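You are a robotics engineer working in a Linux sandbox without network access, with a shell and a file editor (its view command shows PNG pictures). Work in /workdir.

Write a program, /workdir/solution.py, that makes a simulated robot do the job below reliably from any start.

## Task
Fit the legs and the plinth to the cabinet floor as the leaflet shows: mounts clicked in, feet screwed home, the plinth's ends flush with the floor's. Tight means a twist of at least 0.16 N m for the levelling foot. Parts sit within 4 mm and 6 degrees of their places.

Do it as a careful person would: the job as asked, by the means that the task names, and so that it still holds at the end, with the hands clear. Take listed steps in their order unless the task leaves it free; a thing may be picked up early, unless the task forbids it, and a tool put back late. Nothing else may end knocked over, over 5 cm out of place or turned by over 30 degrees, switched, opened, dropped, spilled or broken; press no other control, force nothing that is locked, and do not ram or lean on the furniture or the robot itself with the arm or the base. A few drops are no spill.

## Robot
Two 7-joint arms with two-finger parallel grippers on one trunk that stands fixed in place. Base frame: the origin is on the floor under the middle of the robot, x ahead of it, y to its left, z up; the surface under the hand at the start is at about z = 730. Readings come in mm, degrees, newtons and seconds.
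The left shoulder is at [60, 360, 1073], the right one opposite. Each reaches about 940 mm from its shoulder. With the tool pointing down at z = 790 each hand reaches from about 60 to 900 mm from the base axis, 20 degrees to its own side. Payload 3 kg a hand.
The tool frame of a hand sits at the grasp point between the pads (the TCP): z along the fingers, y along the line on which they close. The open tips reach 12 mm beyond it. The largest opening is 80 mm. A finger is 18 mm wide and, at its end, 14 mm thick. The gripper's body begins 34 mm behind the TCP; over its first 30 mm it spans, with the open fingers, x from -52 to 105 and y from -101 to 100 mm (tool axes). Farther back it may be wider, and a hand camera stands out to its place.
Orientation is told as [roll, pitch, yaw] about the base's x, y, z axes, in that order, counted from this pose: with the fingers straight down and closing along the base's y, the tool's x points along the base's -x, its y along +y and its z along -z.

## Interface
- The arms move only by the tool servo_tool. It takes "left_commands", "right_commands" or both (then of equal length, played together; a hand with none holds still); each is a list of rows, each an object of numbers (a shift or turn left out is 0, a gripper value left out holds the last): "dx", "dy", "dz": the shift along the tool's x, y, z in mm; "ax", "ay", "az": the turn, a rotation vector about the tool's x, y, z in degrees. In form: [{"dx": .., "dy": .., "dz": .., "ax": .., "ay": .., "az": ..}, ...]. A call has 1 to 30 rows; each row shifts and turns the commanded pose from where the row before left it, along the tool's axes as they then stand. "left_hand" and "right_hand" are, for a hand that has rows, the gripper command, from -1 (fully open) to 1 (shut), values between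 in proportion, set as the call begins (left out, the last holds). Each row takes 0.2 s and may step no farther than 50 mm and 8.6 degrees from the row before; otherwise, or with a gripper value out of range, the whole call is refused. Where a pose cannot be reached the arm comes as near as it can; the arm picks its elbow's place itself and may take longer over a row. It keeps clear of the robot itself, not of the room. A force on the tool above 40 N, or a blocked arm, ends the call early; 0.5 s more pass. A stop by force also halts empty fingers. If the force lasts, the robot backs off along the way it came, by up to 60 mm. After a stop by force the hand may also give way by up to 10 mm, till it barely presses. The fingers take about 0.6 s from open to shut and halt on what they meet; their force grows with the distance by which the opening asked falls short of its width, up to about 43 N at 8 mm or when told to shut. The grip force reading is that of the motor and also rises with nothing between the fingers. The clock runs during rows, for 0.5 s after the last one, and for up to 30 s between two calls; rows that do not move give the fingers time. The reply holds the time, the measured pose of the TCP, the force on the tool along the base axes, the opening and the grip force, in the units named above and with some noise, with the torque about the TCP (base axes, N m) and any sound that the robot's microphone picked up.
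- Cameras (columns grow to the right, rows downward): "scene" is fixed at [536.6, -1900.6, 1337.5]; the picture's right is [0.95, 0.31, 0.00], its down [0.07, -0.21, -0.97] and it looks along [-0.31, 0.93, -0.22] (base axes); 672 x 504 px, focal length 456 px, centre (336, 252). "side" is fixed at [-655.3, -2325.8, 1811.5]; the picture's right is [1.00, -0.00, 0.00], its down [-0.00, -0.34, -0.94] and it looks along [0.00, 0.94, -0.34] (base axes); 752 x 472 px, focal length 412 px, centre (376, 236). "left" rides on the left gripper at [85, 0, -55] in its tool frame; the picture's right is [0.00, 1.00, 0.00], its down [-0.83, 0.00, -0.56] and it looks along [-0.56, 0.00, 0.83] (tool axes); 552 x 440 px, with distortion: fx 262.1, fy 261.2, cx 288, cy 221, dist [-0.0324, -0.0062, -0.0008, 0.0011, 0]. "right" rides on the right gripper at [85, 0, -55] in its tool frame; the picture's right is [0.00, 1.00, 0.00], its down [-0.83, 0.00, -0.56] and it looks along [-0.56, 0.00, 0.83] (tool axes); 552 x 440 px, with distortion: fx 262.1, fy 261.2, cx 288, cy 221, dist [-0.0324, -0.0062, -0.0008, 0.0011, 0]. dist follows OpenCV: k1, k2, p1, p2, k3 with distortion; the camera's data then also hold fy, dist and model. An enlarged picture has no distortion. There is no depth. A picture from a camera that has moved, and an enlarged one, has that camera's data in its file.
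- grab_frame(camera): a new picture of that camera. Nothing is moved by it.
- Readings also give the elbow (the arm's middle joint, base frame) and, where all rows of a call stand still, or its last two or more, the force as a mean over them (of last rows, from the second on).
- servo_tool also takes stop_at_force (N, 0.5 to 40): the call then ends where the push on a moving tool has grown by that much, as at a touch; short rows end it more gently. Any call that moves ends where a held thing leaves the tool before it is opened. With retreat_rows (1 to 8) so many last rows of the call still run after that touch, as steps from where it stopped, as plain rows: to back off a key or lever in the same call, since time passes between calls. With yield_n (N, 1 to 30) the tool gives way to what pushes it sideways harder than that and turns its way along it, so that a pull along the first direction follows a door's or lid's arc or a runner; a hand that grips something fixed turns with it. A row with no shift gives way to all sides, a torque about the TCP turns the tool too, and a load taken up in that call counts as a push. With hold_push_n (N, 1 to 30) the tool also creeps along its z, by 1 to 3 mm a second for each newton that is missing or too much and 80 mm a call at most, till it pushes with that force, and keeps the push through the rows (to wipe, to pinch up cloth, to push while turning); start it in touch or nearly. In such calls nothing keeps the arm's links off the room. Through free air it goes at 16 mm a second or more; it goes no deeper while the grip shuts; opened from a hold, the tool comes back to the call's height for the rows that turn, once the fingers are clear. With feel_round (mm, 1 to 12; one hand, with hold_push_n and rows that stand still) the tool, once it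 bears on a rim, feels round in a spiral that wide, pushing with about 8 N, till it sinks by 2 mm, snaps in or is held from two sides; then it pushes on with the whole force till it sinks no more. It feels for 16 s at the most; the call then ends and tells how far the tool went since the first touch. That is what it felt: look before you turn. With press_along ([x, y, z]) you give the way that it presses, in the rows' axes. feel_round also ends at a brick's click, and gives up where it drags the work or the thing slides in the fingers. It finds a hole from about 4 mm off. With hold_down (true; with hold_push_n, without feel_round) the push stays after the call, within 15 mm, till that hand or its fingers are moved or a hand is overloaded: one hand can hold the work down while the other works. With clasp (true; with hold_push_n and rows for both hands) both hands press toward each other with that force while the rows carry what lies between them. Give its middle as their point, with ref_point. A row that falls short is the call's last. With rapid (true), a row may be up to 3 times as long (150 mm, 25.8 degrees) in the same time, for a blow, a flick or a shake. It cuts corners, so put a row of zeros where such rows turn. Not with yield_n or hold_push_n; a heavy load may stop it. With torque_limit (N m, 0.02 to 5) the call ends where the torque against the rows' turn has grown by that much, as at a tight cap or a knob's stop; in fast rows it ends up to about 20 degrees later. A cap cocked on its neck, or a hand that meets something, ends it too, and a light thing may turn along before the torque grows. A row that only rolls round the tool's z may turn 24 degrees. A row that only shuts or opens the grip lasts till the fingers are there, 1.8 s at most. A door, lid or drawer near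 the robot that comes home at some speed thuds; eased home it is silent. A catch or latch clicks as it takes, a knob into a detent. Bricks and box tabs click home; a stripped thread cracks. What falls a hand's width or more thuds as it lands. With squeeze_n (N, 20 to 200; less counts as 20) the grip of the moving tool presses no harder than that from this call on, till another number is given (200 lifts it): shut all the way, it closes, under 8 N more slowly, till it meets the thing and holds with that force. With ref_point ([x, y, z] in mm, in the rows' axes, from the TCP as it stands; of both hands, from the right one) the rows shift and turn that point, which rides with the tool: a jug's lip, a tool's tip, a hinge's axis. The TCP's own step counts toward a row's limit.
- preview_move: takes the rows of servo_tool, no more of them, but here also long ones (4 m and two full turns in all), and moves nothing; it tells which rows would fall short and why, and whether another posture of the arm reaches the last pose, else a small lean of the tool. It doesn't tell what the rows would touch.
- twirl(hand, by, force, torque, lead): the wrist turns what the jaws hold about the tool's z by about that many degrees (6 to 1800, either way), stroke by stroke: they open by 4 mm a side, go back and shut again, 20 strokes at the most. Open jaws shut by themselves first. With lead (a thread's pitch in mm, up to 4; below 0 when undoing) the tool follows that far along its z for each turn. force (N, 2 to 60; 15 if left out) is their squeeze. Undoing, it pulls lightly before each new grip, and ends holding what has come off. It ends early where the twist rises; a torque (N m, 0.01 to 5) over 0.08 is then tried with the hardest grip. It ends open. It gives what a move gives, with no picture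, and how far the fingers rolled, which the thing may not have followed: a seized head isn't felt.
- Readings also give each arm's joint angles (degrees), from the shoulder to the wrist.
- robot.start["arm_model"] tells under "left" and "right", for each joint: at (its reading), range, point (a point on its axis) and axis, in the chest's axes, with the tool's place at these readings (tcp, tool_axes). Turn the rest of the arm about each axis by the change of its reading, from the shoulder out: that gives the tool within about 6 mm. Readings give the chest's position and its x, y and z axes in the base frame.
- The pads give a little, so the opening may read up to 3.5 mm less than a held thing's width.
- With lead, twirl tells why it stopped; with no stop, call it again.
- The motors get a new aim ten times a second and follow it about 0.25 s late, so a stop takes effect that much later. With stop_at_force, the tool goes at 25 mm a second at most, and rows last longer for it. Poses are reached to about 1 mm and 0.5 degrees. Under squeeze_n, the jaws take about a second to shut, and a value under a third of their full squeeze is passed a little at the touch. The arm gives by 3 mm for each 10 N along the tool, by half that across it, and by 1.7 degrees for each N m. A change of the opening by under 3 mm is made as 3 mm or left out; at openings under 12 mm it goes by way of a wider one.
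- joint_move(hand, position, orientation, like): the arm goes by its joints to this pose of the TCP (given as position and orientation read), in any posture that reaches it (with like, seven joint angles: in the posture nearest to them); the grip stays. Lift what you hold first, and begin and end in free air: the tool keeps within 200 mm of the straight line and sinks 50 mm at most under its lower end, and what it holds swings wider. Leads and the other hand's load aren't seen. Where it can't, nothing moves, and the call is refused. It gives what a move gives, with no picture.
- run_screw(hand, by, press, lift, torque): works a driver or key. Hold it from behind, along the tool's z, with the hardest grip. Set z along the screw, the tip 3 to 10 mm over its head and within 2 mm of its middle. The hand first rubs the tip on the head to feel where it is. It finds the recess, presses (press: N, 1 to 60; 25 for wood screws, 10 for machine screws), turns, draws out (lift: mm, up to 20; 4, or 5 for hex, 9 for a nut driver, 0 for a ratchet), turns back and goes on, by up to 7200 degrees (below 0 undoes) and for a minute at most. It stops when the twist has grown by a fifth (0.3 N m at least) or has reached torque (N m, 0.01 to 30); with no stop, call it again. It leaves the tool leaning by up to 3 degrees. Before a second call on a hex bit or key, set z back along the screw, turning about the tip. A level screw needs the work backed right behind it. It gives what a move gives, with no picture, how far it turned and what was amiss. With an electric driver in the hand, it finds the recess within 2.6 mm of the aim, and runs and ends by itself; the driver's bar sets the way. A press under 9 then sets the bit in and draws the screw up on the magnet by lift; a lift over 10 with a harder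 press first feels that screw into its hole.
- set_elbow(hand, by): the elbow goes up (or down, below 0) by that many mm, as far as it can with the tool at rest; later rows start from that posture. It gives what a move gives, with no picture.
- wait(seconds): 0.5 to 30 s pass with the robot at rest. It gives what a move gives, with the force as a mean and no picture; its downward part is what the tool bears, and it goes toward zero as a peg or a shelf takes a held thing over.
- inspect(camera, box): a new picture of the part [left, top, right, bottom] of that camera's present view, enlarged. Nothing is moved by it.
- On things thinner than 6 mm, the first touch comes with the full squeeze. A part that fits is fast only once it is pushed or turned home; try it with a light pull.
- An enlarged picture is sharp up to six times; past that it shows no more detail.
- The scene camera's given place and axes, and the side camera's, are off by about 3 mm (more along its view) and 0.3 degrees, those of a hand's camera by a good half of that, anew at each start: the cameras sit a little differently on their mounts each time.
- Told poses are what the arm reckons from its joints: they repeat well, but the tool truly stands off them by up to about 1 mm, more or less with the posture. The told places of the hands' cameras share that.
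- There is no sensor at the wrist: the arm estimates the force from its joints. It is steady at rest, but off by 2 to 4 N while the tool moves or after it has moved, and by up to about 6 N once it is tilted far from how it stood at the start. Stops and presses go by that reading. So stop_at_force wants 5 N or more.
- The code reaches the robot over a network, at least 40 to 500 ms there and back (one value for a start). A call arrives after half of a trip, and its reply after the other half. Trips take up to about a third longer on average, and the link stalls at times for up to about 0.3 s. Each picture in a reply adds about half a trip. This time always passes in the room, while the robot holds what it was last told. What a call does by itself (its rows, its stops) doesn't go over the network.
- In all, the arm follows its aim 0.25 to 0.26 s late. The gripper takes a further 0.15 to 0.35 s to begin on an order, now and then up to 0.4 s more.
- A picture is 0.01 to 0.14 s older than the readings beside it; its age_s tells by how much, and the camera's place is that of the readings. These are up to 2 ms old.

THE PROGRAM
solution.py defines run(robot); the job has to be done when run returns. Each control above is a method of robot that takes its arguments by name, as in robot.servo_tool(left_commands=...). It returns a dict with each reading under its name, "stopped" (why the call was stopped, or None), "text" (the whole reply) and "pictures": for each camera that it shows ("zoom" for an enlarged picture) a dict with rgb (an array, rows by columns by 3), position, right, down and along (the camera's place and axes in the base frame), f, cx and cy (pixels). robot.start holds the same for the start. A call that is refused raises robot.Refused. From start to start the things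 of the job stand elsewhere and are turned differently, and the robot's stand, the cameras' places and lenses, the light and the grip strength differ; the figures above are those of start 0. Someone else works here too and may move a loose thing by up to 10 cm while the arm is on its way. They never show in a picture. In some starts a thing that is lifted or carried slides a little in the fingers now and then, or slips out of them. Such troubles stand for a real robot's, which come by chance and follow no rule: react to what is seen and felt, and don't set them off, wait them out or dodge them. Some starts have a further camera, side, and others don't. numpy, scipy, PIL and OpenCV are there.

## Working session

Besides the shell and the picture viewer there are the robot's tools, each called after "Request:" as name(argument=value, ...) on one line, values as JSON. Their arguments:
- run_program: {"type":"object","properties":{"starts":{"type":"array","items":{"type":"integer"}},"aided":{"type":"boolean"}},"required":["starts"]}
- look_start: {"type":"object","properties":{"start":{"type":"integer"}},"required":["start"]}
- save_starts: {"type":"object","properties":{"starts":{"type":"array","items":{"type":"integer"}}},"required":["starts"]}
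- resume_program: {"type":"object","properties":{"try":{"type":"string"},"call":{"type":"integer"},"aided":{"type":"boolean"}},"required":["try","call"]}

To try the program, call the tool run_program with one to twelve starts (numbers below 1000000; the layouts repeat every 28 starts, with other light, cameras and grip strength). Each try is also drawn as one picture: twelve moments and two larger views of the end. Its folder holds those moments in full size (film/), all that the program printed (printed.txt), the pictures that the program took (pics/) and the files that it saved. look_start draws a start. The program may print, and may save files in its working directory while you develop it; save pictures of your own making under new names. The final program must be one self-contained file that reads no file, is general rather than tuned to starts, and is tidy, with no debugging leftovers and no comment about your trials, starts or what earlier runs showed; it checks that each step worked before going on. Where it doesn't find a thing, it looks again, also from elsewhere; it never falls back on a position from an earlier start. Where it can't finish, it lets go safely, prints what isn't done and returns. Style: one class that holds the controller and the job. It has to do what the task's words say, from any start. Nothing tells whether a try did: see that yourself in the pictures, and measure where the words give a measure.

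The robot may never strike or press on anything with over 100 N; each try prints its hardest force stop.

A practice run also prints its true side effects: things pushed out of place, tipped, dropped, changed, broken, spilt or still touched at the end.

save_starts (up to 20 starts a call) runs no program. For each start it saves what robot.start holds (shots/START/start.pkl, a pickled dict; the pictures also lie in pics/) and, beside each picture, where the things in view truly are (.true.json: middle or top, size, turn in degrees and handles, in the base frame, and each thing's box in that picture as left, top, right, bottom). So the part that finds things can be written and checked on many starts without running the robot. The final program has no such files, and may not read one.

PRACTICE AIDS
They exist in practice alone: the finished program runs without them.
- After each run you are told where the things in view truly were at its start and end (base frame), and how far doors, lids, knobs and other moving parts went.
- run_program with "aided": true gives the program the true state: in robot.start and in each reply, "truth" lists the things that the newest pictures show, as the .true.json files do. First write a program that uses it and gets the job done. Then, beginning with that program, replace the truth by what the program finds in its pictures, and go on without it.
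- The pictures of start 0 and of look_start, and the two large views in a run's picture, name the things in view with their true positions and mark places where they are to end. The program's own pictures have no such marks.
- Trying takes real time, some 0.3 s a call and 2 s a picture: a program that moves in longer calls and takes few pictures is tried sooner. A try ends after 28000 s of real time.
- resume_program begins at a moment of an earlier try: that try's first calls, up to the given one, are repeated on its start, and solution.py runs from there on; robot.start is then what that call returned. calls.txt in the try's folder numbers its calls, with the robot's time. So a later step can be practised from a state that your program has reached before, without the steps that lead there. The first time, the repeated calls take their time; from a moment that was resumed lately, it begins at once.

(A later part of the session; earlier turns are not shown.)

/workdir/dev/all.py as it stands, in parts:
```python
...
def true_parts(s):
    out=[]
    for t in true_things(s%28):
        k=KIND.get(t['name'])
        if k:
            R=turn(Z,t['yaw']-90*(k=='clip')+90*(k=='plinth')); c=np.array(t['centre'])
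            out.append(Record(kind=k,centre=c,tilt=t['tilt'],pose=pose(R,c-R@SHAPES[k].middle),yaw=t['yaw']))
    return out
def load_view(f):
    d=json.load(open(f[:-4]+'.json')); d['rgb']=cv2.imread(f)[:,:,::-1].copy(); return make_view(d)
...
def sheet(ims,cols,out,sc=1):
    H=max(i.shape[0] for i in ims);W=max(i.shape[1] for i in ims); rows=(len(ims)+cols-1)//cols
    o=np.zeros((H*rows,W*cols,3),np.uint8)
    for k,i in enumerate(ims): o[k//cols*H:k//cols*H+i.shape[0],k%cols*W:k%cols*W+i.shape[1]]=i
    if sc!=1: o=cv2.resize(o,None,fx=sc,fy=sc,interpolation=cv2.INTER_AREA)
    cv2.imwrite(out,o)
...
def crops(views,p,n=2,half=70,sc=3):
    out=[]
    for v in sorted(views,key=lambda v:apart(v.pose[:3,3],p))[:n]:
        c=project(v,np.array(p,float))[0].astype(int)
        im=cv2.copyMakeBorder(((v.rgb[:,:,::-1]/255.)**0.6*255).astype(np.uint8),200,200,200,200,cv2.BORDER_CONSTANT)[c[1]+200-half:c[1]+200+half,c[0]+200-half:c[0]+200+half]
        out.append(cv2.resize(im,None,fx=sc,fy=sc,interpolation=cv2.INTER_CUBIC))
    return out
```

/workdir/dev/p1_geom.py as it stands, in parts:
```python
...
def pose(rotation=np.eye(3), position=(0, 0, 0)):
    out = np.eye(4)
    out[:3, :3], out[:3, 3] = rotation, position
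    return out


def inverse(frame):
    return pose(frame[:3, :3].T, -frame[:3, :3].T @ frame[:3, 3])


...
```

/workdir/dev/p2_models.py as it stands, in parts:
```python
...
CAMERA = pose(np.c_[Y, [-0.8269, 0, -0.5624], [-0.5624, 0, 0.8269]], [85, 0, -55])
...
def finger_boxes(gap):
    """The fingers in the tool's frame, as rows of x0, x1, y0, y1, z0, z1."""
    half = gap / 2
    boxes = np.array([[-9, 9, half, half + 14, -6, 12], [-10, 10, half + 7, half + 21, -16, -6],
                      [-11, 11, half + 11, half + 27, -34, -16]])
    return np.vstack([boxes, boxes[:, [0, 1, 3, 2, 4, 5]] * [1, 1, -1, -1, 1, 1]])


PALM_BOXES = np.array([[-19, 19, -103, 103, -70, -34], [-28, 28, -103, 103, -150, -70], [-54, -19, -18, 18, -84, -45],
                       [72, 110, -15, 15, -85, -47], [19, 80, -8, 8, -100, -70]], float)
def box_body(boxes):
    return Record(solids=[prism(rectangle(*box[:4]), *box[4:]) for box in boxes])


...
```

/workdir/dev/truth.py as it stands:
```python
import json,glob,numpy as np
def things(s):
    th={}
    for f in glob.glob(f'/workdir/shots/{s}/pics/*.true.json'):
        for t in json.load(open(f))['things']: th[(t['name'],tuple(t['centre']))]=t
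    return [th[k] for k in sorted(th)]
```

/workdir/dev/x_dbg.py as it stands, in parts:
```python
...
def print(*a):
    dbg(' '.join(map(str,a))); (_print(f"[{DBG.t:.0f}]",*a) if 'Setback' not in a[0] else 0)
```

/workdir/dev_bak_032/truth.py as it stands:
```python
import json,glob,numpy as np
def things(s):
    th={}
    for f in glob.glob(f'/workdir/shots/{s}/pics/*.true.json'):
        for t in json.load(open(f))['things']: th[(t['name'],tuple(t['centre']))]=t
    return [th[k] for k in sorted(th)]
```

```bash
cd /workdir/dev; cat p6_plinth.py p7_work.py p9_run.py; cat all.py x_dbg.py build.sh res.sh lg.sh ed.py
```

```text
    # ------------------------------------------------------------ the plinth

    def plinth_homes(self):
        centre = np.mean([self.fitted[seat]["mount"].pose[:3, 3] for seat in FRONT], 0)
        return [pose(self.floor.pose[:3, :3], centre) @ pose(turn(Z, yaw), (-CHANNEL, 0, PLATE + 3.1)) for yaw in (0, 180)]

    def see_plinth(self, expected):
        """The plinth's pose at the clips, by how it stands to one of them in the idle hand's pictures from the front."""
        viewer, room = OTHER[self.hand], self.room()
        along = max(SEATS[seat][1] * SIDE[viewer] for seat in FRONT) * SIDE[viewer]
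        clip = self.plinth_homes()[0] @ pose(turn(Z, 180), (CHANNEL, along, -3.1))
        target = np.r_[clip[0, 3] - CHANNEL, clip[1, 3] + 20 * SIDE[viewer], (clip[2, 3] + expected[2, 3]) / 2 + 35]
        options = [(bearing / 15 + slope / 30 + away / 200, viewpoint(target, away, slope, -bearing * SIDE[viewer]))
                   for slope, bearing, away in product((35, 45, 55, 65), (22, 32, 45), (330, 400))]
        pivot = pose(position=69 * Z)
        starts = [expected @ pivot @ pose(turn(X, swing)) @ inverse(pivot) for swing in (0, 1.5, -1.5, 3, -3, 5, -5, 8, -8, 12, -12)]
        for _ in range(4):
            tool = min(options, key=lambda option: option[0] + self.strain(viewer, option[1])
                       + 3 * self.crowding(room, viewer, option[1], 80))[1]
            if not self.post_idle_hand(tool):
                continue
            wide, close = self.look(hand=viewer), self.look(target, 170, viewer)
            hands = close.blockers
            wide.blockers = close.blockers = hands + placed(self.fitted[seat]["clip"] for seat in FRONT)
            at, score = best_fit([wide, close], "plinth", starts, [5, 0.2, 0.1, 0.02, 6, 6], enough=SURE["plinth"])
            for view in (wide, close): dbg_fit(view, "plinth", "plinth", at, score, expected)  #DBG
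            close.blockers = hands + [(SHAPES["plinth"], at)] + placed(thing for thing in self.assembly() if thing.kind != "clip")
            seen, sure = best_fit([close], "clip", [clip], [0.02] * 4 + [3, 3])
            dbg_fit(close, "plinth", "clip", seen, sure, clip)  #DBG
            if score > SEEN["plinth"] and sure > SEEN["clip"]:
                return shifted(at, (clip - seen)[:3, 3])
            self.setbacks.append(tool)
        raise RuntimeError("the plinth wasn't seen at its clips")

    def plinth_misses(self, at):
        """How far the plinth stands out along the floor, and how far its higher end lies above the channel's bottom."""
        ends = apply(inverse(self.plinth_homes()[0]) @ at, [[0, -150, 0], [0, 150, 0]])
        dbg(f"plinth misses {np.round(ends - [[0, y, 0] for y in np.sign(ends[:, 1]) * 150], 1).tolist()}")  #DBG
        return ends[:, 1].mean(), ends[:, 2].max()

    def take_plinth(self):
        """Looks at the plinth from just above it and lifts it out of its stand, or out of the clips."""
        plinth, homes = self.plinth, self.plinth_homes()
        room = self.room([plinth])
        plan = self.plan(plinth, homes, 46, room=room)
        if plan:
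            dbg_plan(plan)  #DBG
            self.travel(plan.hand, shifted(plan.tool, 65 * plan.back), 80)
            view = self.look()
            starts = [plinth.pose @ pose(turn(Z, yaw)) for yaw in (0, 1, -1)]
            at, score = best_fit([view], "plinth", starts, [0.05, 0.05, 1, 4, 4, 0.5])
            dbg_fit(view, "stand", "plinth", at, score, plinth.pose)  #DBG
            if score < SEEN["plinth"]:
                self.setbacks.append(plan.tool)
                raise RuntimeError("the plinth isn't where it was")
            plinth.pose, self.stand = at, self.stand if plinth.in_clips else at
            plan = self.plan(plinth, homes, 46, like=plan.tool, room=room)
        if not plan:
            return self.make_way([thing for thing in self.loose if apart(middle(thing), middle(plinth)) < 250])
        if not plinth.in_clips:
            plinth.taken = plan.tool
        self.take(plan)

    def see_held_plinth(self):
        """Updates the held plinth's pose in the hand; True if it is as expected."""
        plinth, grip = self.held, self.held.grip
        seen = inverse(self.tool()) @ self.see_plinth(self.tool() @ grip)
        swing = turn_between(grip, seen)[1]
        plinth.grip = pose(turn(Y, swing) @ grip[:3, :3], [seen[0, 3], grip[1, 3], seen[2, 3]])
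        dbg(f"plinth in hand {np.round((seen - grip)[:3, 3], 1)} {np.round(turn_between(grip, seen), 1)}")  #DBG
        return distance(grip, plinth.grip) < 3 and abs(swing) < 1

    def set_plinth(self):
        """Leans the held plinth against the clips' tall backs, which lines it up with their channels, and pushes it down."""
        plinth, back = self.held, self.floor.pose[:3, 0]
        home = self.bring(self.plinth_homes(), 58)
        for attempt in range(4):
            for _ in range(3):
                steady = self.see_held_plinth()
                goal = home @ inverse(plinth.grip)
                self.move(shifted(goal, 45 * Z - 5 * back), step=10)
                if steady:
                    break
            self.move(shifted(goal, 23 * Z - 5 * back), step=4)
            for height in (23, 8):
                self.servo(self.path([shifted(goal, height * Z + (4 + attempt) * back)], 1.5), touching=True)
                dbg(f"plinth {height} {np.round((self.tool() - goal)[:3, 3], 1)} {np.round(turn_between(goal, self.tool()), 1)} {self.force()}")  #DBG
            self.ease()
            self.press(18, 14)
            dbg(f"plinth pressed {np.round((self.tool() - goal)[:3, 3], 1)} {np.round(turn_between(goal, self.tool()), 1)} {self.force()}")  #DBG
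            self.ease()
            self.check_grip()
            self.see_held_plinth()
            along, high = self.plinth_misses(self.tool() @ plinth.grip)
            if abs(along) < 1.9 and high < 3:
                plinth.pose, plinth.in_clips = shifted(home, along * self.floor.pose[:3, 1]), True
                return self.release()
            self.move(shifted(goal, 45 * Z), step=4)
        raise RuntimeError("the plinth didn't go into its clips")

    def fit_plinth(self):
        """One try to fit the plinth, and a look whether it sits right with the hand off it."""
        plinth = self.plinth
        if plinth.in_clips:
            plinth.pose = self.see_plinth(plinth.pose)
            along, high = self.plinth_misses(plinth.pose)
            plinth.seen = abs(along) < 2.8 and high < 3.3
        if not plinth.seen:
            self.take_plinth()
            if self.held:
                self.set_plinth()
    # ------------------------------------------------------------ the whole job

    def count(self, kind):
        return sum(kind in stack for stack in self.fitted)

    def left_to_do(self):
        done = [thing.kind for thing in self.assembly() if thing.seen and thing.fast]
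        left = [kind for kind, count in NEEDED.items() for _ in range(count - done.count(kind))]
        return left + ["plinth"] * (not (self.plinth and self.plinth.seen))

    def advance(self):
        """Does the next step of the job."""
        if self.upset:
            self.recover()
            self.survey()
            self.upset = False
        doubtful = [stack for stack in self.fitted if not all(thing.seen and thing.fast for thing in stack.values())]
        kind = self.left_to_do()[0]
        if doubtful:
            self.secure(doubtful[0])
        elif kind == "plinth":
            self.fit_plinth()
        elif kind != "leg" or self.count("leg") or not self.bring_near():
            self.fit_part(kind)

    def work(self):
        """Advances till the job is done or no longer gets on; after a setback the table is surveyed again."""
        for hand in reversed(HANDS):
            self.hand = hand
            self.move(shifted(self.tool(), (PARKED[hand][2, 3] - self.tool()[2, 3]) * Z), PARKED[hand], opening=80)
        self.carry_on()

    def carry_on(self):
        least, idle = np.inf, 0
        while self.left_to_do() and idle < 22:
            idle = 0 if len(self.left_to_do()) < least else idle + 1
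            least = min(least, len(self.left_to_do()))
            dbg_state(self)  #DBG
            try:
                self.advance()
            except (RuntimeError, self.robot.Refused) as trouble:
                print(f"Setback: {trouble}.")
                self.upset = True
        try:
            self.recover()
            self.travel(self.hand, PARKED[self.hand], 80)
        except (RuntimeError, self.robot.Refused) as trouble:
            print(f"The hand couldn't be parked: {trouble}.")
        print("Not done: " + ", ".join(self.left_to_do()) if self.left_to_do() else "Done.")


def run(robot):
    Fitter(robot).work()
import glob,json,pickle,time,sys
DEBUG=0
exec(compile("".join(open(f).read() for f in sorted(glob.glob("/workdir/dev/p[0-8]_*.py"))),"/workdir/solution.py","exec"))
sys.path.insert(0,'/workdir/dev')
from truth import things as true_things
KIND={'leg mount':'mount','plinth clip':'clip','cabinet leg':'leg','levelling foot':'foot','plinth board':'plinth'}
def true_parts(s):
    out=[]
    for t in true_things(s%28):
        k=KIND.get(t['name'])
        if k:
            R=turn(Z,t['yaw']-90*(k=='clip')+90*(k=='plinth')); c=np.array(t['centre'])
            out.append(Record(kind=k,centre=c,tilt=t['tilt'],pose=pose(R,c-R@SHAPES[k].middle),yaw=t['yaw']))
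    return out
def load_view(f):
    d=json.load(open(f[:-4]+'.json')); d['rgb']=cv2.imread(f)[:,:,::-1].copy(); return make_view(d)
def survey_views(run,skip=0):
    fs=sorted(f for f in glob.glob(f'/workdir/runs/{run}/pics/*.png') if ('left' in f or 'right' in f) and '/000_' not in f)[skip:skip+8]
    out=[]
    for f in fs:
        v=load_view(f); v.hand='left' if 'left' in f else 'right'
        v.blockers=[(box_body(np.vstack([finger_boxes(80),PALM_BOXES[:1]])),v.pose@inverse(CAMERA))]
        out.append(v)
    return out
def ps(T): return f"{np.round(T[:3,3],1)} yaw {heading(T[:3,0]):.1f} lean {lean(T):.1f}"
def sheet(ims,cols,out,sc=1):
    H=max(i.shape[0] for i in ims);W=max(i.shape[1] for i in ims); rows=(len(ims)+cols-1)//cols
    o=np.zeros((H*rows,W*cols,3),np.uint8)
    for k,i in enumerate(ims): o[k//cols*H:k//cols*H+i.shape[0],k%cols*W:k%cols*W+i.shape[1]]=i
    if sc!=1: o=cv2.resize(o,None,fx=sc,fy=sc,interpolation=cv2.INTER_AREA)
    cv2.imwrite(out,o)
def loadf(f):
    w,tag,kind,at,score,start=pickle.load(open(f,'rb')); w.rgb=cv2.imdecode(w.rgb,1); return w,tag,kind,at,score,start

def loadstate(run,t):
    fs=glob.glob(f'/workdir/runs/{run}/state_*.pkl'); p=min(fs,key=lambda f:abs(float(f.split('_')[-1][:-4])-t))
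    f=Fitter.__new__(Fitter); vars(f).update(pickle.load(open(p,'rb'))); return f
def dbg(*a): pass
dbg_plan=dbg_fit=dbg_state=dbg_things=dbg
def last_survey(run,t):
    """the 8 wide views taken last before time t"""
    fs=sorted(f for f in glob.glob(f'/workdir/runs/{run}/pics/*.png') if ('left' in f or 'right' in f) and '/000_' not in f)
    calls=[l.split() for l in open(f'/workdir/runs/{run}/calls.txt')]
    grabs=[c for c in calls if c[2].startswith('grab_frame')]
    n=sum(float(c[1])<=t for c in grabs)
    return survey_views(run,n-8)
def crops(views,p,n=2,half=70,sc=3):
    out=[]
    for v in sorted(views,key=lambda v:apart(v.pose[:3,3],p))[:n]:
        c=project(v,np.array(p,float))[0].astype(int)
        im=cv2.copyMakeBorder(((v.rgb[:,:,::-1]/255.)**0.6*255).astype(np.uint8),200,200,200,200,cv2.BORDER_CONSTANT)[c[1]+200-half:c[1]+200+half,c[0]+200-half:c[0]+200+half]
        out.append(cv2.resize(im,None,fx=sc,fy=sc,interpolation=cv2.INTER_CUBIC))
    return out

import pickle,time
DBG=Record(n=0,t=0.0,calls=0,truth={},t0=time.time())
def dbg(m): open('log.txt','a').write(f"[{DBG.t:5.0f}s] {m}\n")
def dbg0(m): print(f"[{DBG.t:5.0f}s] {m}",flush=True)
def ps(T): return f"{np.round(T[:3,3],1).tolist()} yaw {heading(T[:3,0]):.1f} lean {lean(T):.1f}"
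def dbg_reply(s,name,a):
    r=s.reading; DBG.t=r['time']; h=s.hand
    line=f"  {name} {h} {r[h+'_position']} F{r[h+'_ft_force']} gap {r[h+'_finger_gap']} {r.get('heard') or ''} {r['stopped'] or ''}"
    with open('moves.txt','a') as o: o.write(f"{DBG.t:7.1f} {line} {r[h+'_orientation']} {[k for k in a if 'commands' not in k]}\n")
    if r.get('heard') or name=='twirl' or (r['stopped'] and 'stop_at_force' not in a): dbg(line[:200])
def dbg_state(s):
    d={k:v for k,v in vars(s).items() if k not in('robot','reading')}
    pickle.dump(d,open(f"state_{s.reading['time']:06.1f}.pkl",'wb'))
def resumed(robot,path):
    f=Fitter.__new__(Fitter); vars(f).update(pickle.load(open(path,'rb'))); f.robot=robot; f.reading=robot.start
    for k in ('seen','in_clips'): vars(f.plinth).setdefault(k,False)
    return f
def dbg_things(s):
    dbg('floor '+ps(s.floor.pose)+' plinth '+ps(s.plinth.pose))
    dbg(' '.join(f"{t.kind}({middle(t)[0]:.0f},{middle(t)[1]:.0f},{middle(t)[2]:.0f}{',l%d'%lean(t.pose) if lean(t.pose)>5 else ''};{t.score:.2f})" for t in sorted(s.loose,key=lambda t:t.kind)))
def dbg_plan(p):
    y,t=yaw_and_tilt(p.tool); dbg(f"pick {p.thing.kind} {np.round(middle(p.thing)).tolist()} lean {lean(p.thing.pose):.0f} {p.hand} yaw {y:.0f} tilt {np.linalg.norm(t):.0f} z {p.tool[2,3]:.1f} cost {p.cost:.1f} real {time.time()-DBG.t0:.0f}")
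def dbg_fit(v,tag,kind,at,score,start):
    DBG.n+=1
    im=(((v.rgb/255.)**0.6*255)).astype(np.uint8)[:,:,::-1].copy()
    f=match_edges(v,SHAPES[kind],at,1.0)
    if f:
        for p,m,c in zip(project(v,f.points),f.miss,f.clarity):
            col=(0,255,0) if abs(m)<max(0.3,f.grain) and c>0.4 else (0,0,255) if c>0.4 else (255,128,0)
            cv2.circle(im,(int(p[0]*16),int(p[1]*16)),16,col,-1,cv2.LINE_AA,4)
    cv2.putText(im,f"{tag[:20]} {kind} {score:.2f}",(4,34),0,0.6,(0,255,255),2)
    cv2.imwrite(f"f{DBG.n:03d}.jpg",im)
    w=Record(**vars(v)); w.blurred={}; w.rgb=cv2.imencode('.png',v.rgb)[1]
    w.blockers=[(Record(solids=[Record(corners=q.corners,normals=q.normals,offsets=q.offsets) for q in b.solids]),T) for b,T in v.blockers]
    pickle.dump((w,tag,kind,at,score,start),open(f"f{DBG.n:03d}.pkl",'wb'))
    dbg(f"  f{DBG.n:03d} {tag} {kind} {score:.2f} d{np.round(apply(at,SHAPES[kind].middle)-apply(start,SHAPES[kind].middle),1).tolist()} r{np.round(turn_between(start,at),1).tolist()}")
_print=print
def print(*a):
    dbg(' '.join(map(str,a))); (_print(f"[{DBG.t:.0f}]",*a) if 'Setback' not in a[0] else 0)
#!/bin/sh
# build.sh            : debug build      build.sh final : clean build      build.sh file.py : experiment instead of p9
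cd /workdir
if [ "$1" = final ]; then cat dev/p[0-9]_*.py | grep -v '#DBG' > solution.py
elif [ -n "$1" ]; then cat dev/p[0-8]_*.py dev/x_dbg.py "$1" > solution.py
else cat dev/p[0-8]_*.py dev/x_dbg.py dev/p9_run.py > solution.py; fi
python3 -m py_compile solution.py && rm -rf __pycache__
#!/bin/sh
# res.sh run time : the state file at/after that time and the call to resume from
cd /workdir; python3 - "$1" "$2" <<'P'
import sys,glob
run,t=sys.argv[1],float(sys.argv[2])
fs=sorted(glob.glob(f'/workdir/runs/{run}/state_*.pkl'),key=lambda f:float(f.split('_')[-1][:-4]))
f=min(fs,key=lambda f:abs(float(f.split('_')[-1][:-4])-t)); ts=float(f.split('_')[-1][:-4])
calls=[l.split() for l in open(f'/workdir/runs/{run}/calls.txt')]
print(f, [c for c in calls if abs(float(c[1])-ts)<0.35])
P
#!/bin/sh
# lg.sh run t0 t1 : log without survey lines
awk -v a=${2:-0} -v b=${3:-99999} '{t=$0; sub(/^\[ */,"",t); t=t+0; if(t>=a && t<=b) print}' /workdir/runs/$1/log.txt | grep -v "^\[[^]]*\] \(floor\|clip(\|foot(\|leg(\|mount(\)" | sed 's/, /,/g; s/  */ /g' | cut -c1-${4:-130}

import re
class Ed:
    def __init__(s,p): s.p='/workdir/dev/'+p; s.s=open(s.p).read()
    def rep(s,a,b,all=False):
        assert s.s.count(a)>=1,a
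        assert all or s.s.count(a)==1,('many',a)
        s.s=s.s.replace(a,b); s.save()
    def method(s,name,new):
        m=re.search(r'    def '+name+r'\(.*?(?=\n    def |\n    # -----|\Z)',s.s,re.S); assert m,name
        s.s=s.s[:m.start()]+(new.strip('\n')+'\n' if new else '')+s.s[m.end()+(0 if new else 1):]; s.save()
    def func(s,name,new):
        m=re.search(r'^def '+name+r'\(.*?(?=\n\n\n|\Z)',s.s,re.S|re.M); assert m,name
        s.s=s.s[:m.start()]+new.strip('\n')+s.s[m.end():]; s.save()
    def save(s): open(s.p,'w').write(s.s)
```

```bash
cd /workdir; ls runs/034_start2/pics | head -30; ls runs/034_start2/pics | wc -l; head -20 runs/034_start2/calls.txt; ls runs/034_start2/film; cat runs/034_start2/pics/002*.json | head -30
```

```text
000_left.json
000_left.png
000_right.json
000_right.png
000_scene.json
000_scene.png
000_side.json
000_side.png
009_left.json
009_left.png
012_left.json
012_left.png
016_left.json
016_left.png
019_left.json
019_left.png
025_right.json
025_right.png
029_right.json
029_right.png
033_right.json
033_right.png
036_right.json
036_right.png
042_zoom.json
042_zoom.png
052_zoom.json
052_zoom.png
057_zoom.json
057_zoom.png
410
1 3.3 s servo_tool
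2 6.9 s servo_tool
3 8.0 s servo_tool
4 9.2 s servo_tool
5 9.6 s preview_move
6 12.9 s servo_tool
7 13.3 s grab_frame
8 13.9 s preview_move
9 16.4 s servo_tool
10 16.8 s grab_frame
11 17.4 s preview_move
12 23.6 s servo_tool
13 24.0 s grab_frame
14 24.6 s preview_move
15 27.2 s servo_tool
16 27.6 s grab_frame
17 28.2 s preview_move
18 32.2 s servo_tool
19 32.6 s preview_move
20 35.9 s servo_tool
00_0s.png
01_48s.png
02_121s.png
03_172s.png
04_272s.png
05_381s.png
06_602s.png
07_835s.png
08_1037s.png
09_1218s.png
10_1509s.png
11_1696s.pngcat: 'runs/034_start2/pics/002*.json': No such file or directory
```

```bash
cd /workdir; for s in 0 2 3 4 6 7 8 10 12 14; do echo "== $s"; grep -n "left the tool\|Setback" runs/034_start$s/log.txt | cut -c1-170 | head -14; done
```

```text
== 0
36:[  225s] Setback: a mount isn't where it was.
139:[  872s]   servo_tool left [640.7, 230.6, 891.5] F[-2.1, 0.6, 0.0] gap 36.0  stopped in row 5 (left hand): the held thing left the tool; the commanded pose is now the
140:[  872s] Setback: the hand met something: stopped in row 5 (left hand): the held thing left the tool; the commanded pose is now the measured one.
171:[ 1226s] Setback: no part that is needed can be gripped.
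174:[ 1267s] Setback: no part that is needed can be gripped.
177:[ 1325s] Setback: no part that is needed can be gripped.
186:[ 1403s] Setback: no part that is needed can be gripped.
197:[ 1522s] Setback: the foot isn't between the fingers.
200:[ 1560s] Setback: no part that is needed can be gripped.
203:[ 1616s] Setback: no part that is needed can be gripped.
214:[ 1746s] Setback: the foot isn't between the fingers.
217:[ 1784s] Setback: no part that is needed can be gripped.
229:[ 1881s] Setback: no part that is needed can be gripped.
241:[ 1963s] Setback: a foot isn't where it was.
== 2
25:[  209s]   servo_tool left [641.6, 192.8, 958.3] F[-0.6, 0.6, 0.4] gap 0.0 thud stopped in row 7 (left hand): the held thing left the tool; the commanded pose is now t
26:[  209s] Setback: the hand met something: stopped in row 7 (left hand): the held thing left the tool; the commanded pose is now the measured one.
39:[  329s] Setback: no part that is needed can be gripped.
53:[  503s] Setback: a mount isn't where it was.
59:[  579s] Setback: a mount isn't where it was.
65:[  647s] Setback: a mount isn't where it was.
71:[  716s] Setback: a mount isn't where it was.
77:[  788s] Setback: a mount isn't where it was.
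80:[  835s] Setback: no part that is needed can be gripped.
83:[  904s] Setback: no mount was seen.
86:[  961s] Setback: no mount was seen.
89:[ 1018s] Setback: no mount was seen.
92:[ 1077s] Setback: no mount was seen.
95:[ 1134s] Setback: no mount was seen.
== 3
162:[  984s] Setback: a foot isn't where it was.
211:[ 1464s] Setback: the plinth isn't where it was.
== 4
== 6
101:[  579s]   servo_tool right [604.9, -300.1, 950.7] F[0.6, -0.6, -0.1] gap 7.8 thud stopped in row 9 (right hand): the held thing left the tool; the commanded pose is 
102:[  579s] Setback: the hand met something: stopped in row 9 (right hand): the held thing left the tool; the commanded pose is now the measured one.
116:[  700s] Setback: a leg isn't where it was.
119:[  746s] Setback: no part that is needed can be gripped.
125:[  819s] Setback: no part that is needed can be gripped.
128:[  874s] Setback: no part that is needed can be gripped.
134:[  956s] Setback: no part that is needed can be gripped.
140:[ 1025s] Setback: a leg isn't where it was.
145:[ 1093s] Setback: the leg isn't between the fingers.
== 7
5:[   90s]   servo_tool right [398.3, 136.4, 974.9] F[0.0, -1.5, 0.3] gap 0.0 thud stopped in row 8 (right hand): the held thing left the tool; the commanded pose is now 
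6:[   90s] Setback: the hand met something: stopped in row 8 (right hand): the held thing left the tool; the commanded pose is now the measured one.
12:[  154s] Setback: a mount isn't where it was.
20:[  216s] Setback: no free way for the hand.
54:[  500s]   servo_tool left [393.8, 112.8, 943.6] F[-0.9, -0.3, -1.1] gap 0.0 thud stopped in row 4 (left hand): the held thing left the tool; the commanded pose is now
55:[  500s] Setback: the hand met something: stopped in row 4 (left hand): the held thing left the tool; the commanded pose is now the measured one.
58:[  542s] Setback: no mount was seen.
63:[  619s] Setback: the fingers met something on the way to a mount.
68:[  689s] Setback: the fingers met something on the way to a mount.
71:[  734s] Setback: no mount was seen.
84:[  857s] Setback: no mount was seen.
87:[  902s] Setback: no mount was seen.
90:[  958s] Setback: no mount was seen.
93:[ 1013s] Setback: no mount was seen.
== 8
6:[   88s] Setback: a mount isn't where it was.
11:[  176s]   servo_tool left [456.3, -56.8, 984.3] F[-0.3, 0.3, -0.6] gap 0.0 thud stopped in row 19 (left hand): the held thing left the tool; the commanded pose is now
12:[  176s] Setback: the hand met something: stopped in row 19 (left hand): the held thing left the tool; the commanded pose is now the measured one.
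45:[  428s] Setback: no part that is needed can be gripped.
48:[  480s] Setback: no part that is needed can be gripped.
183:[ 1626s] Setback: no part that is needed can be gripped.
186:[ 1677s] Setback: no part that is needed can be gripped.
189:[ 1732s] Setback: no part that is needed can be gripped.
192:[ 1786s] Setback: no part that is needed can be gripped.
195:[ 1842s] Setback: no part that is needed can be gripped.
198:[ 1898s] Setback: no part that is needed can be gripped.
204:[ 1992s] Setback: a foot isn't where it was.
207:[ 2047s] Setback: no part that is needed can be gripped.
210:[ 2111s] Setback: no foot was seen.
== 10
132:[  740s] Setback: a foot isn't where it was.
154:[  842s] Setback: the foot and its seat weren't seen from the side.
== 12
25:[  199s]   servo_tool left [519.6, 327.2, 876.4] F[2.4, 4.7, -2.6] gap 0.0  stopped in row 3 (left hand): the held thing left the tool; the commanded pose is now the m
26:[  199s] Setback: the hand met something: stopped in row 3 (left hand): the held thing left the tool; the commanded pose is now the measured one.
131:[  793s]   servo_tool right [613.0, -350.2, 949.6] F[-0.8, 0.3, 0.7] gap 0.0 thud stopped in row 7 (right hand): the held thing left the tool; the commanded pose is n
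132:[  793s] Setback: the hand met something: stopped in row 7 (right hand): the held thing left the tool; the commanded pose is now the measured one.
177:[ 1258s] Setback: the fingers met something on the way to a foot.
201:[ 1508s] Setback: no part that is needed can be gripped.
204:[ 1552s] Setback: no part that is needed can be gripped.
207:[ 1602s] Setback: no part that is needed can be gripped.
210:[ 1653s] Setback: no part that is needed can be gripped.
213:[ 1703s] Setback: no part that is needed can be gripped.
216:[ 1769s] Setback: no part that is needed can be gripped.
224:[ 1868s] Setback: the foot isn't between the fingers.
227:[ 1909s] Setback: no part that is needed can be gripped.
233:[ 1998s] Setback: no part that is needed can be gripped.
== 14
78:[  415s] Setback: a clip isn't in its seat.
88:[  499s] Setback: a clip isn't where it was.
93:[  572s] Setback: no part that is needed can be gripped.
96:[  620s] Setback: no clip was seen.
107:[  748s] Setback: no part that is needed can be gripped.
110:[  789s] Setback: no clip was seen.
113:[  842s] Setback: no clip was seen.
119:[  911s] Setback: a clip isn't where it was.
122:[  955s] Setback: no clip was seen.
125:[ 1004s] Setback: no clip was seen.
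128:[ 1052s] Setback: no clip was seen.
131:[ 1101s] Setback: no clip was seen.
134:[ 1152s] Setback: no clip was seen.
137:[ 1202s] Setback: no clip was seen.
```

```bash
cd /workdir/dev; python3 - <<'E'
s=open('all.py').read()
a=s.index('def last_survey'); b=s.index('def crops')
s=s[:a]+'''def pic_view(f):
    v=load_view(f); v.hand='left' if 'left' in f else 'right'
    v.blockers=[(box_body(np.vstack([finger_boxes(80),PALM_BOXES[:1]])),v.pose@inverse(CAMERA))]
    return v
def last_survey(run,t):
    """the 8 wide views taken last before time t"""
    calls=[l.split() for l in open(f'/workdir/runs/{run}/calls.txt')]
    grabs=[int(c[0]) for c in calls if len(c)>3 and c[3].startswith('grab_frame') and float(c[1])<=t][-8:]
    return [pic_view(glob.glob(f'/workdir/runs/{run}/pics/{n:03d}_*.png')[0]) for n in grabs]
'''+s[b:]
open('all.py','w').write(s)
E
cat > /tmp/v.py <<'E'
exec(open('/workdir/dev/all.py').read())
ims=[]
for run,t,p in (('034_start0',1226,(603,279,772)),('034_start2',329,(688,-4,769)),('034_start7',600,(534,144,750)),('034_start7',860,(444,133,751)),('034_start6',746,(620,-300,745))):
    vs=last_survey(run,t); ims+=crops(vs,p,3,60,3)
sheet(ims,3,'/tmp/a.png',0.9)
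E
python3 /tmp/v.py; sed -n 100,150p /workdir/runs/034_start6/log.txt | cut -c1-260
```

```text
[  567s]   f053 examine leg 0.83 d[-1.7, 2.5, 0.6] r[-0.1, -0.2, 8.3]
[  579s]   servo_tool right [604.9, -300.1, 950.7] F[0.6, -0.6, -0.1] gap 7.8 thud stopped in row 9 (right hand): the held thing left the tool; the commanded pose is now the measured one
[  579s] Setback: the hand met something: stopped in row 9 (right hand): the held thing left the tool; the commanded pose is now the measured one.
[  635s] floor [636.4, -50.3, 756.0] yaw 0.1 lean 0.0 plinth [777.0, -64.6, 734.7] yaw 175.8 lean 0.0
[  635s] foot(390,-377,743;0.41) foot(314,-70,744;0.44) foot(414,-226,744;0.36) foot(449,6,745;0.42) leg(858,-152,770;0.28) leg(755,-386,746,l89;0.15)
[  635s] pick leg [858.0, -152.0, 770.0] lean 0 right yaw 18 tilt 7 z 797.0 cost 2.2 real 556
[  651s]   f054 examine leg 0.86 d[-4.9, 1.0, -1.6] r[0.2, -0.3, 8.7]
[  667s]   f055 held leg 0.86 d[-0.4, 1.2, 0.4] r[0.0, -0.0, 0.1]
[  667s]   f056 seat mount 0.98 d[-1.2, 3.6, -1.6] r[0.0, 0.0, -0.0]
[  671s]   hover 0 miss [-0.01  0.08 -0.04] [-0.11  0.14  0.17]
[  679s] enter leg [0.68, 0.05, 2.24] (rim 21) [ 0.7 -0.4  0.1]
[  683s] pressed [ 0.79 -0.05  2.14] [ 0.6 -0.7  7.8] 
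[  689s]   f057 fitted leg 0.85 d[0.5, 0.3, 1.3] r[0.1, -0.1, -0.1]
[  689s] pick leg [755.0, -386.0, 746.0] lean 89 right yaw -179 tilt 15 z 757.3 cost 10.6 real 604
[  700s]   f058 examine leg 0.27 d[1.8, 1.0, -3.4] r[-49.2, 2.3, -3.8]
[  700s]   f059 examine-all leg 0.25 d[-9.5, 23.4, 2.9] r[3.1, 3.8, -85.9]
[  700s] Setback: a leg isn't where it was.
[  746s] floor [636.4, -50.3, 756.0] yaw 0.1 lean 0.0 plinth [775.9, -77.1, 736.7] yaw 175.8 lean 0.0
[  746s] foot(314,-70,744;0.44) foot(449,6,745;0.42) foot(390,-377,743;0.41) foot(414,-226,744;0.36) leg(711,-182,745,l89;0.13)
[  746s] Setback: no part that is needed can be gripped.
[  802s] floor [636.4, -50.3, 756.0] yaw 0.1 lean 0.0 plinth [778.0, -63.0, 736.4] yaw 175.8 lean 0.0
[  802s] foot(449,6,745;0.42) foot(390,-377,743;0.41) foot(314,-70,744;0.44) foot(414,-226,744;0.36) leg(775,306,746,l90;0.14)
[  802s] pick leg [775.0, 306.0, 746.0] lean 90 left yaw 1 tilt 17 z 756.6 cost 9.9 real 687
[  819s]   f060 examine leg 0.37 d[-1.4, 1.5, 0.9] r[-18.1, -0.5, -0.0]
[  819s]   f061 examine-all leg 0.64 d[-4.8, -21.5, 1.9] r[6.7, 8.7, 89.0]
[  819s] Setback: no part that is needed can be gripped.
[  874s] floor [636.4, -50.3, 756.0] yaw 0.1 lean 0.0 plinth [778.3, -67.1, 735.7] yaw 175.9 lean 0.0
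[  874s] foot(390,-377,743;0.41) foot(414,-226,744;0.36) foot(314,-70,744;0.44) foot(449,6,745;0.42) leg(709,82,745,l89;0.14)
[  874s] Setback: no part that is needed can be gripped.
[  939s] floor [636.4, -50.3, 756.0] yaw 0.1 lean 0.0 plinth [775.7, -76.0, 736.1] yaw 175.8 lean 0.0
[  939s] foot(314,-70,744;0.44) foot(449,6,745;0.42) foot(414,-226,744;0.36) foot(390,-377,743;0.41) leg(774,306,746,l90;0.13)
[  939s] pick leg [774.0, 306.0, 746.0] lean 90 left yaw -0 tilt 17 z 756.8 cost 9.6 real 819
[  956s]   f062 examine leg 0.40 d[-13.2, 0.7, -1.0] r[0.2, 3.2, 0.8]
[  956s]   f063 examine-all leg 0.65 d[0.9, -22.4, -2.7] r[7.1, 9.3, 89.9]
[  956s] Setback: no part that is needed can be gripped.
[ 1007s] floor [636.4, -50.3, 756.0] yaw 0.1 lean 0.0 plinth [777.5, -75.1, 735.8] yaw 175.7 lean 0.0
[ 1007s] foot(449,6,745;0.42) foot(314,-70,744;0.44) foot(390,-377,743;0.41) foot(414,-226,744;0.36) leg(774,307,746,l89;0.14)
[ 1007s] pick leg [774.0, 307.0, 746.0] lean 90 left yaw -1 tilt 0 z 761.4 cost 9.3 real 888
[ 1025s]   f064 examine leg 0.45 d[-8.7, 1.2, -2.1] r[-20.5, -0.2, 0.7]
[ 1025s]   f065 examine-all leg 0.51 d[-2.4, -23.1, 2.3] r[3.2, 1.8, -86.9]
[ 1025s] Setback: a leg isn't where it was.
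[ 1065s] floor [636.4, -50.3, 756.0] yaw 0.1 lean 0.0 plinth [778.6, -64.1, 735.4] yaw 175.9 lean 0.0
[ 1065s] foot(390,-377,743;0.41) foot(314,-70,744;0.44) foot(414,-226,744;0.36) foot(449,6,745;0.42) leg(562,-262,746,l89;0.12)
[ 1065s] pick leg [562.0, -262.0, 746.0] lean 89 left yaw -173 tilt 53 z 760.9 cost 10.3 real 938
[ 1082s]   f066 examine leg 0.68 d[7.3, -5.3, -4.2] r[28.8, 3.6, -0.3]
[ 1093s] Setback: the leg isn't between the fingers.
[ 1138s] floor [636.4, -50.3, 756.0] yaw 0.1 lean 0.0 plinth [775.9, -76.2, 735.9] yaw 175.7 lean 0.0
[ 1138s] foot(449,6,745;0.42) foot(314,-70,744;0.44) foot(390,-377,743;0.41) foot(414,-226,744;0.36) leg(608,-278,765,l90;0.13)
[ 1138s] pick leg [608.0, -278.0, 765.0] lean 91 left yaw -101 tilt 23 z 776.4 cost 9.2 real 1005
[ 1155s]   f067 examine leg 0.85 d[5.9, -2.6, -0.4] r[5.6, 31.9, 4.4]
[ 1155s] pick leg [614.0, -281.0, 765.0] lean 90 right yaw -95 tilt 17 z 773.1 cost 9.2 real 1018Traceback (most recent call last):
  File "/tmp/v.py", line 4, in <module>
    vs=last_survey(run,t); ims+=crops(vs,p,3,60,3)
  File "<string>", line 48, in last_survey
IndexError: list index out of range
```

View /tmp/a.png

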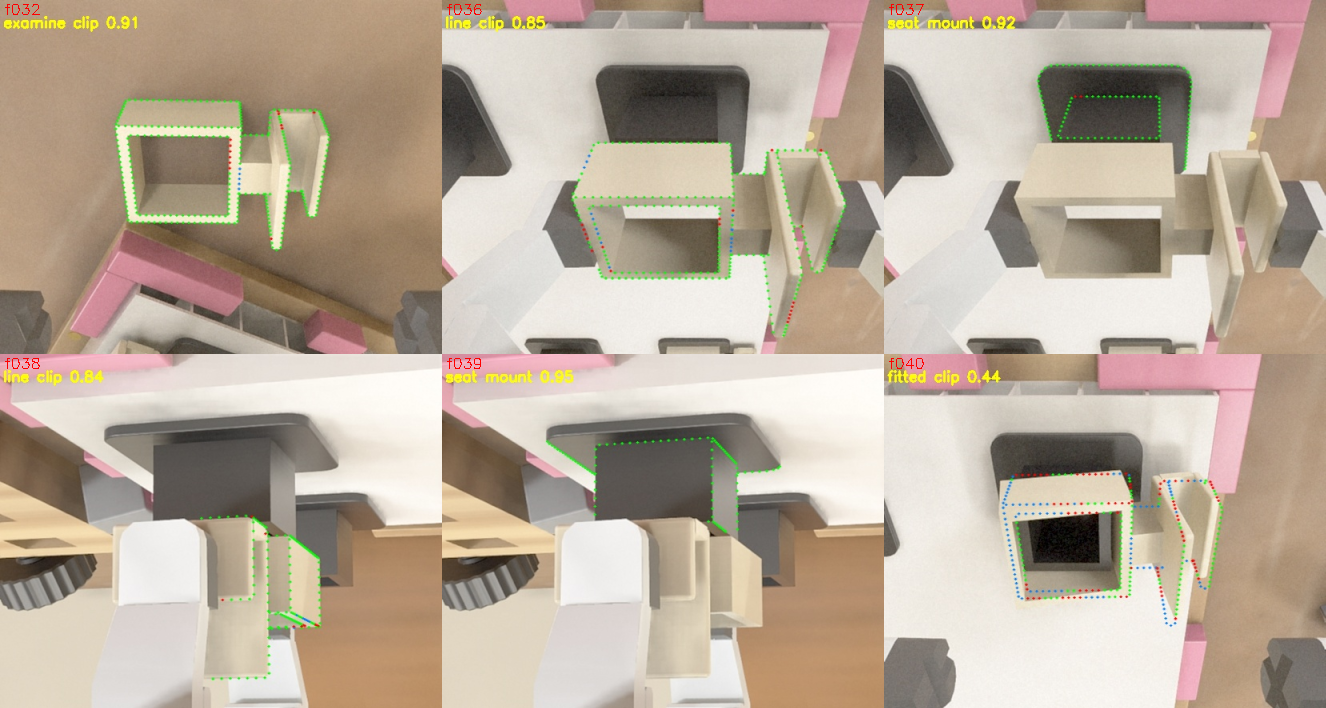

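```bash
cd /workdir; for s in 0 2 6 7; do ls runs/034_start$s/pics | grep png | wc -l;  ls runs/034_start$s/pics | grep png | sort -n | tail -2; wc -l runs/034_start$s/calls.txt; grep -c grab_frame runs/034_start$s/calls.txt; done; grep grab_frame runs/034_start0/calls.txt | sed -n 20,34p;  ls runs/034_start0/pics | grep 'left.png\|right.png' | sort -n | sed -n 22,36p
```

```text
200
1036_left.png
1041_zoom.png
980 runs/034_start0/calls.txt
120
205
849_right.png
853_right.png
796 runs/034_start2/calls.txt
176
157
906_left.png
907_zoom.png
851 runs/034_start6/calls.txt
76
278
1136_left.png
1139_left.png
1080 runs/034_start7/calls.txt
248
471 909.1 s grab_frame
476 916.1 s grab_frame
479 919.4 s grab_frame
482 926.2 s grab_frame
485 929.4 s grab_frame
565 1235.1 s grab_frame
568 1238.3 s grab_frame
571 1244.3 s grab_frame
574 1247.6 s grab_frame
580 1256.1 s grab_frame
583 1258.6 s grab_frame
586 1264.8 s grab_frame
589 1267.4 s grab_frame
594 1293.2 s grab_frame
597 1295.7 s grab_frame
522_left.png
527_right.png
530_right.png
533_right.png
536_right.png
620_right.png
623_right.png
627_right.png
630_right.png
636_left.png
639_left.png
642_left.png
645_left.png
650_left.png
653_left.png
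```

```bash
cd /workdir/dev; python3 - <<'E'
s=open('all.py').read()
a=s.index("    grabs=[int(c[0])"); b=s.index('def crops')
s=s[:a]+'''    n=sum(1 for c in calls if len(c)>3 and c[3].startswith('grab_frame') and float(c[1])<=t)
    fs=sorted((f for f in glob.glob(f'/workdir/runs/{run}/pics/*.png') if ('left' in f or 'right' in f) and '/000_' not in f),key=lambda f:int(f.split('/')[-1].split('_')[0]))
    return [pic_view(f) for f in fs[n-8:n]]
'''+s[b:]
open('all.py','w').write(s)
E
rm /tmp/a.png; python3 /tmp/v.py
```

```text
(no output)
```

View /tmp/a.png

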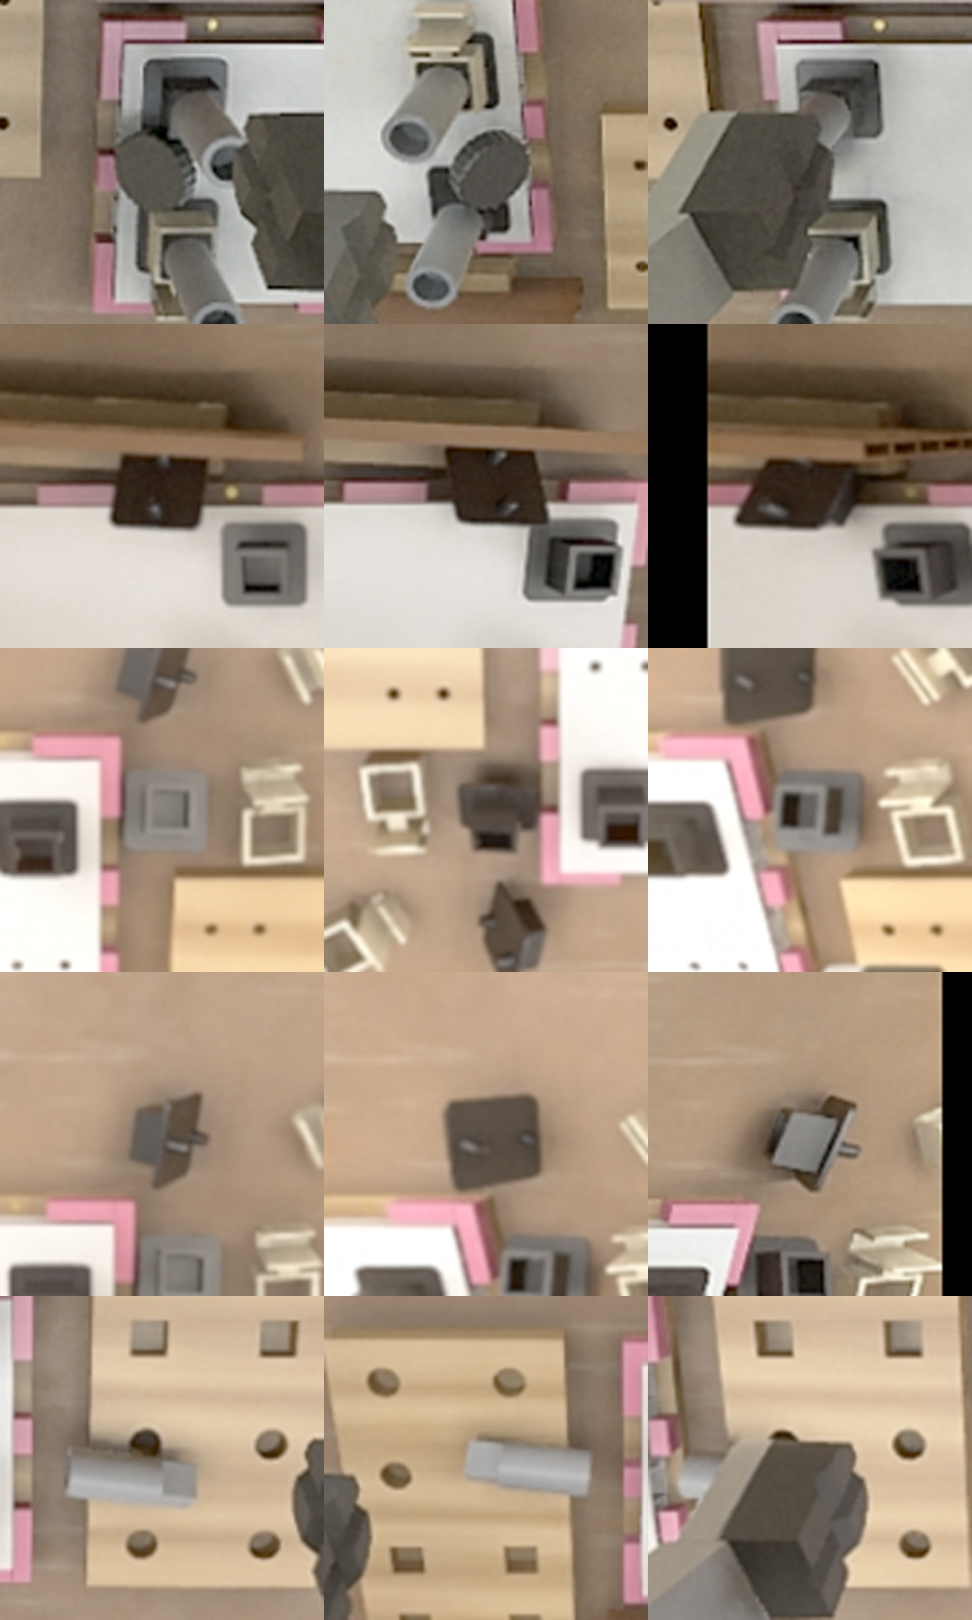

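```bash
cd /workdir; grep -n "awkward" runs/034_start8/log.txt runs/034_start12/log.txt | cut -c1-260; grep "foot(" runs/034_start8/log.txt | sed -n '1p;4p;$p' | cut -c1-600; grep "foot(" runs/034_start12/log.txt | sed -n '1p;$p' | cut -c1-600; grep floor runs/034_start8/log.txt | head -1; grep floor runs/034_start12/log.txt | head -1
cat > /tmp/v.py <<'E'
exec(open('/workdir/dev/all.py').read())
for s in (8,12):
    print([(t.kind,t.centre.round().tolist(),t.tilt) for t in true_parts(s) if t.kind=='foot'])
ims=[]
for run,t,p in (('034_start8',1626,(883,40,745)),('034_start12',1508,(912,-131,745))):
    vs=last_survey(run,t); ims+=crops(vs,p,3,110,2)
sheet(ims,3,'/tmp/a.png',0.9)
E
rm /tmp/a.png; python3 /tmp/v.py
```

```text
runs/034_start8/log.txt:95:[  800s] awkward [('leg', [384.0, -307.0, 745.0], None), ('foot', [874.0, -110.0, 743.0], None), ('foot', [879.0, 38.0, 744.0], None)]
runs/034_start8/log.txt:101:[  847s] awkward [('foot', [874.0, -110.0, 743.0], None), ('foot', [879.0, 38.0, 744.0], None)]
runs/034_start8/log.txt:106:[  888s] awkward [('foot', [879.0, 38.0, 744.0], None)]
runs/034_start12/log.txt:85:[  520s] awkward [('foot', [911.0, -130.0, 744.0], None)]
[   59s] clip(444,320,747;0.22) clip(556,503,746;0.20) foot(354,-23,744;0.36) foot(432,131,743;0.34) foot(874,-110,743;0.30) foot(879,38,744;0.27) leg(642,-331,769;0.26) leg(722,-330,769;0.25) leg(411,-220,770;0.23) leg(497,-186,770;0.21) mount(768,332,749;0.36) mount(726,529,747;0.20) mount(371,294,747;0.17)
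[  480s] clip(444,320,747;0.22) clip(556,503,746;0.20) foot(432,131,743;0.34) foot(354,-23,744;0.36) foot(874,-110,743;0.30) foot(879,38,744;0.27) leg(642,-331,769;0.26) leg(722,-330,769;0.25) leg(497,-186,770;0.21) leg(384,-307,745,l88;0.16) mount(709,-38,749;0.12)
[ 2638s] foot(749,186,747,l38;0.11)
[   47s] clip(301,269,747;0.33) clip(512,240,749;0.26) foot(582,-460,745;0.47) foot(850,-287,745;0.43) foot(358,-94,745;0.39) foot(911,-130,744;0.39) leg(778,-265,769;0.33) leg(357,-301,770;0.30) leg(800,-95,769;0.27) leg(710,-284,775;0.24) mount(834,-22,748;0.29) mount(521,328,749;0.29) mount(428,120,747;0.28) mount(352,8,749;0.25)
[ 2406s] foot(501,-378,747,l38;0.13)
[   59s] floor [636.7, 100.0, 756.0] yaw 0.0 lean 0.0 plinth [779.8, 102.9, 736.0] yaw -0.2 lean 0.0
[   47s] floor [585.4, -49.6, 756.0] yaw 0.0 lean 0.0 plinth [725.6, -73.4, 736.7] yaw 1.0 lean 0.0
[('foot', [354.0, -22.0, 744.0], 0), ('foot', [431.0, 131.0, 744.0], 0), ('foot', [878.0, -108.0, 744.0], 0), ('foot', [883.0, 40.0, 744.0], 0)]
[('foot', [356.0, -95.0, 744.0], 0), ('foot', [581.0, -461.0, 744.0], 0), ('foot', [850.0, -288.0, 744.0], 0), ('foot', [912.0, -131.0, 744.0], 0)]
```

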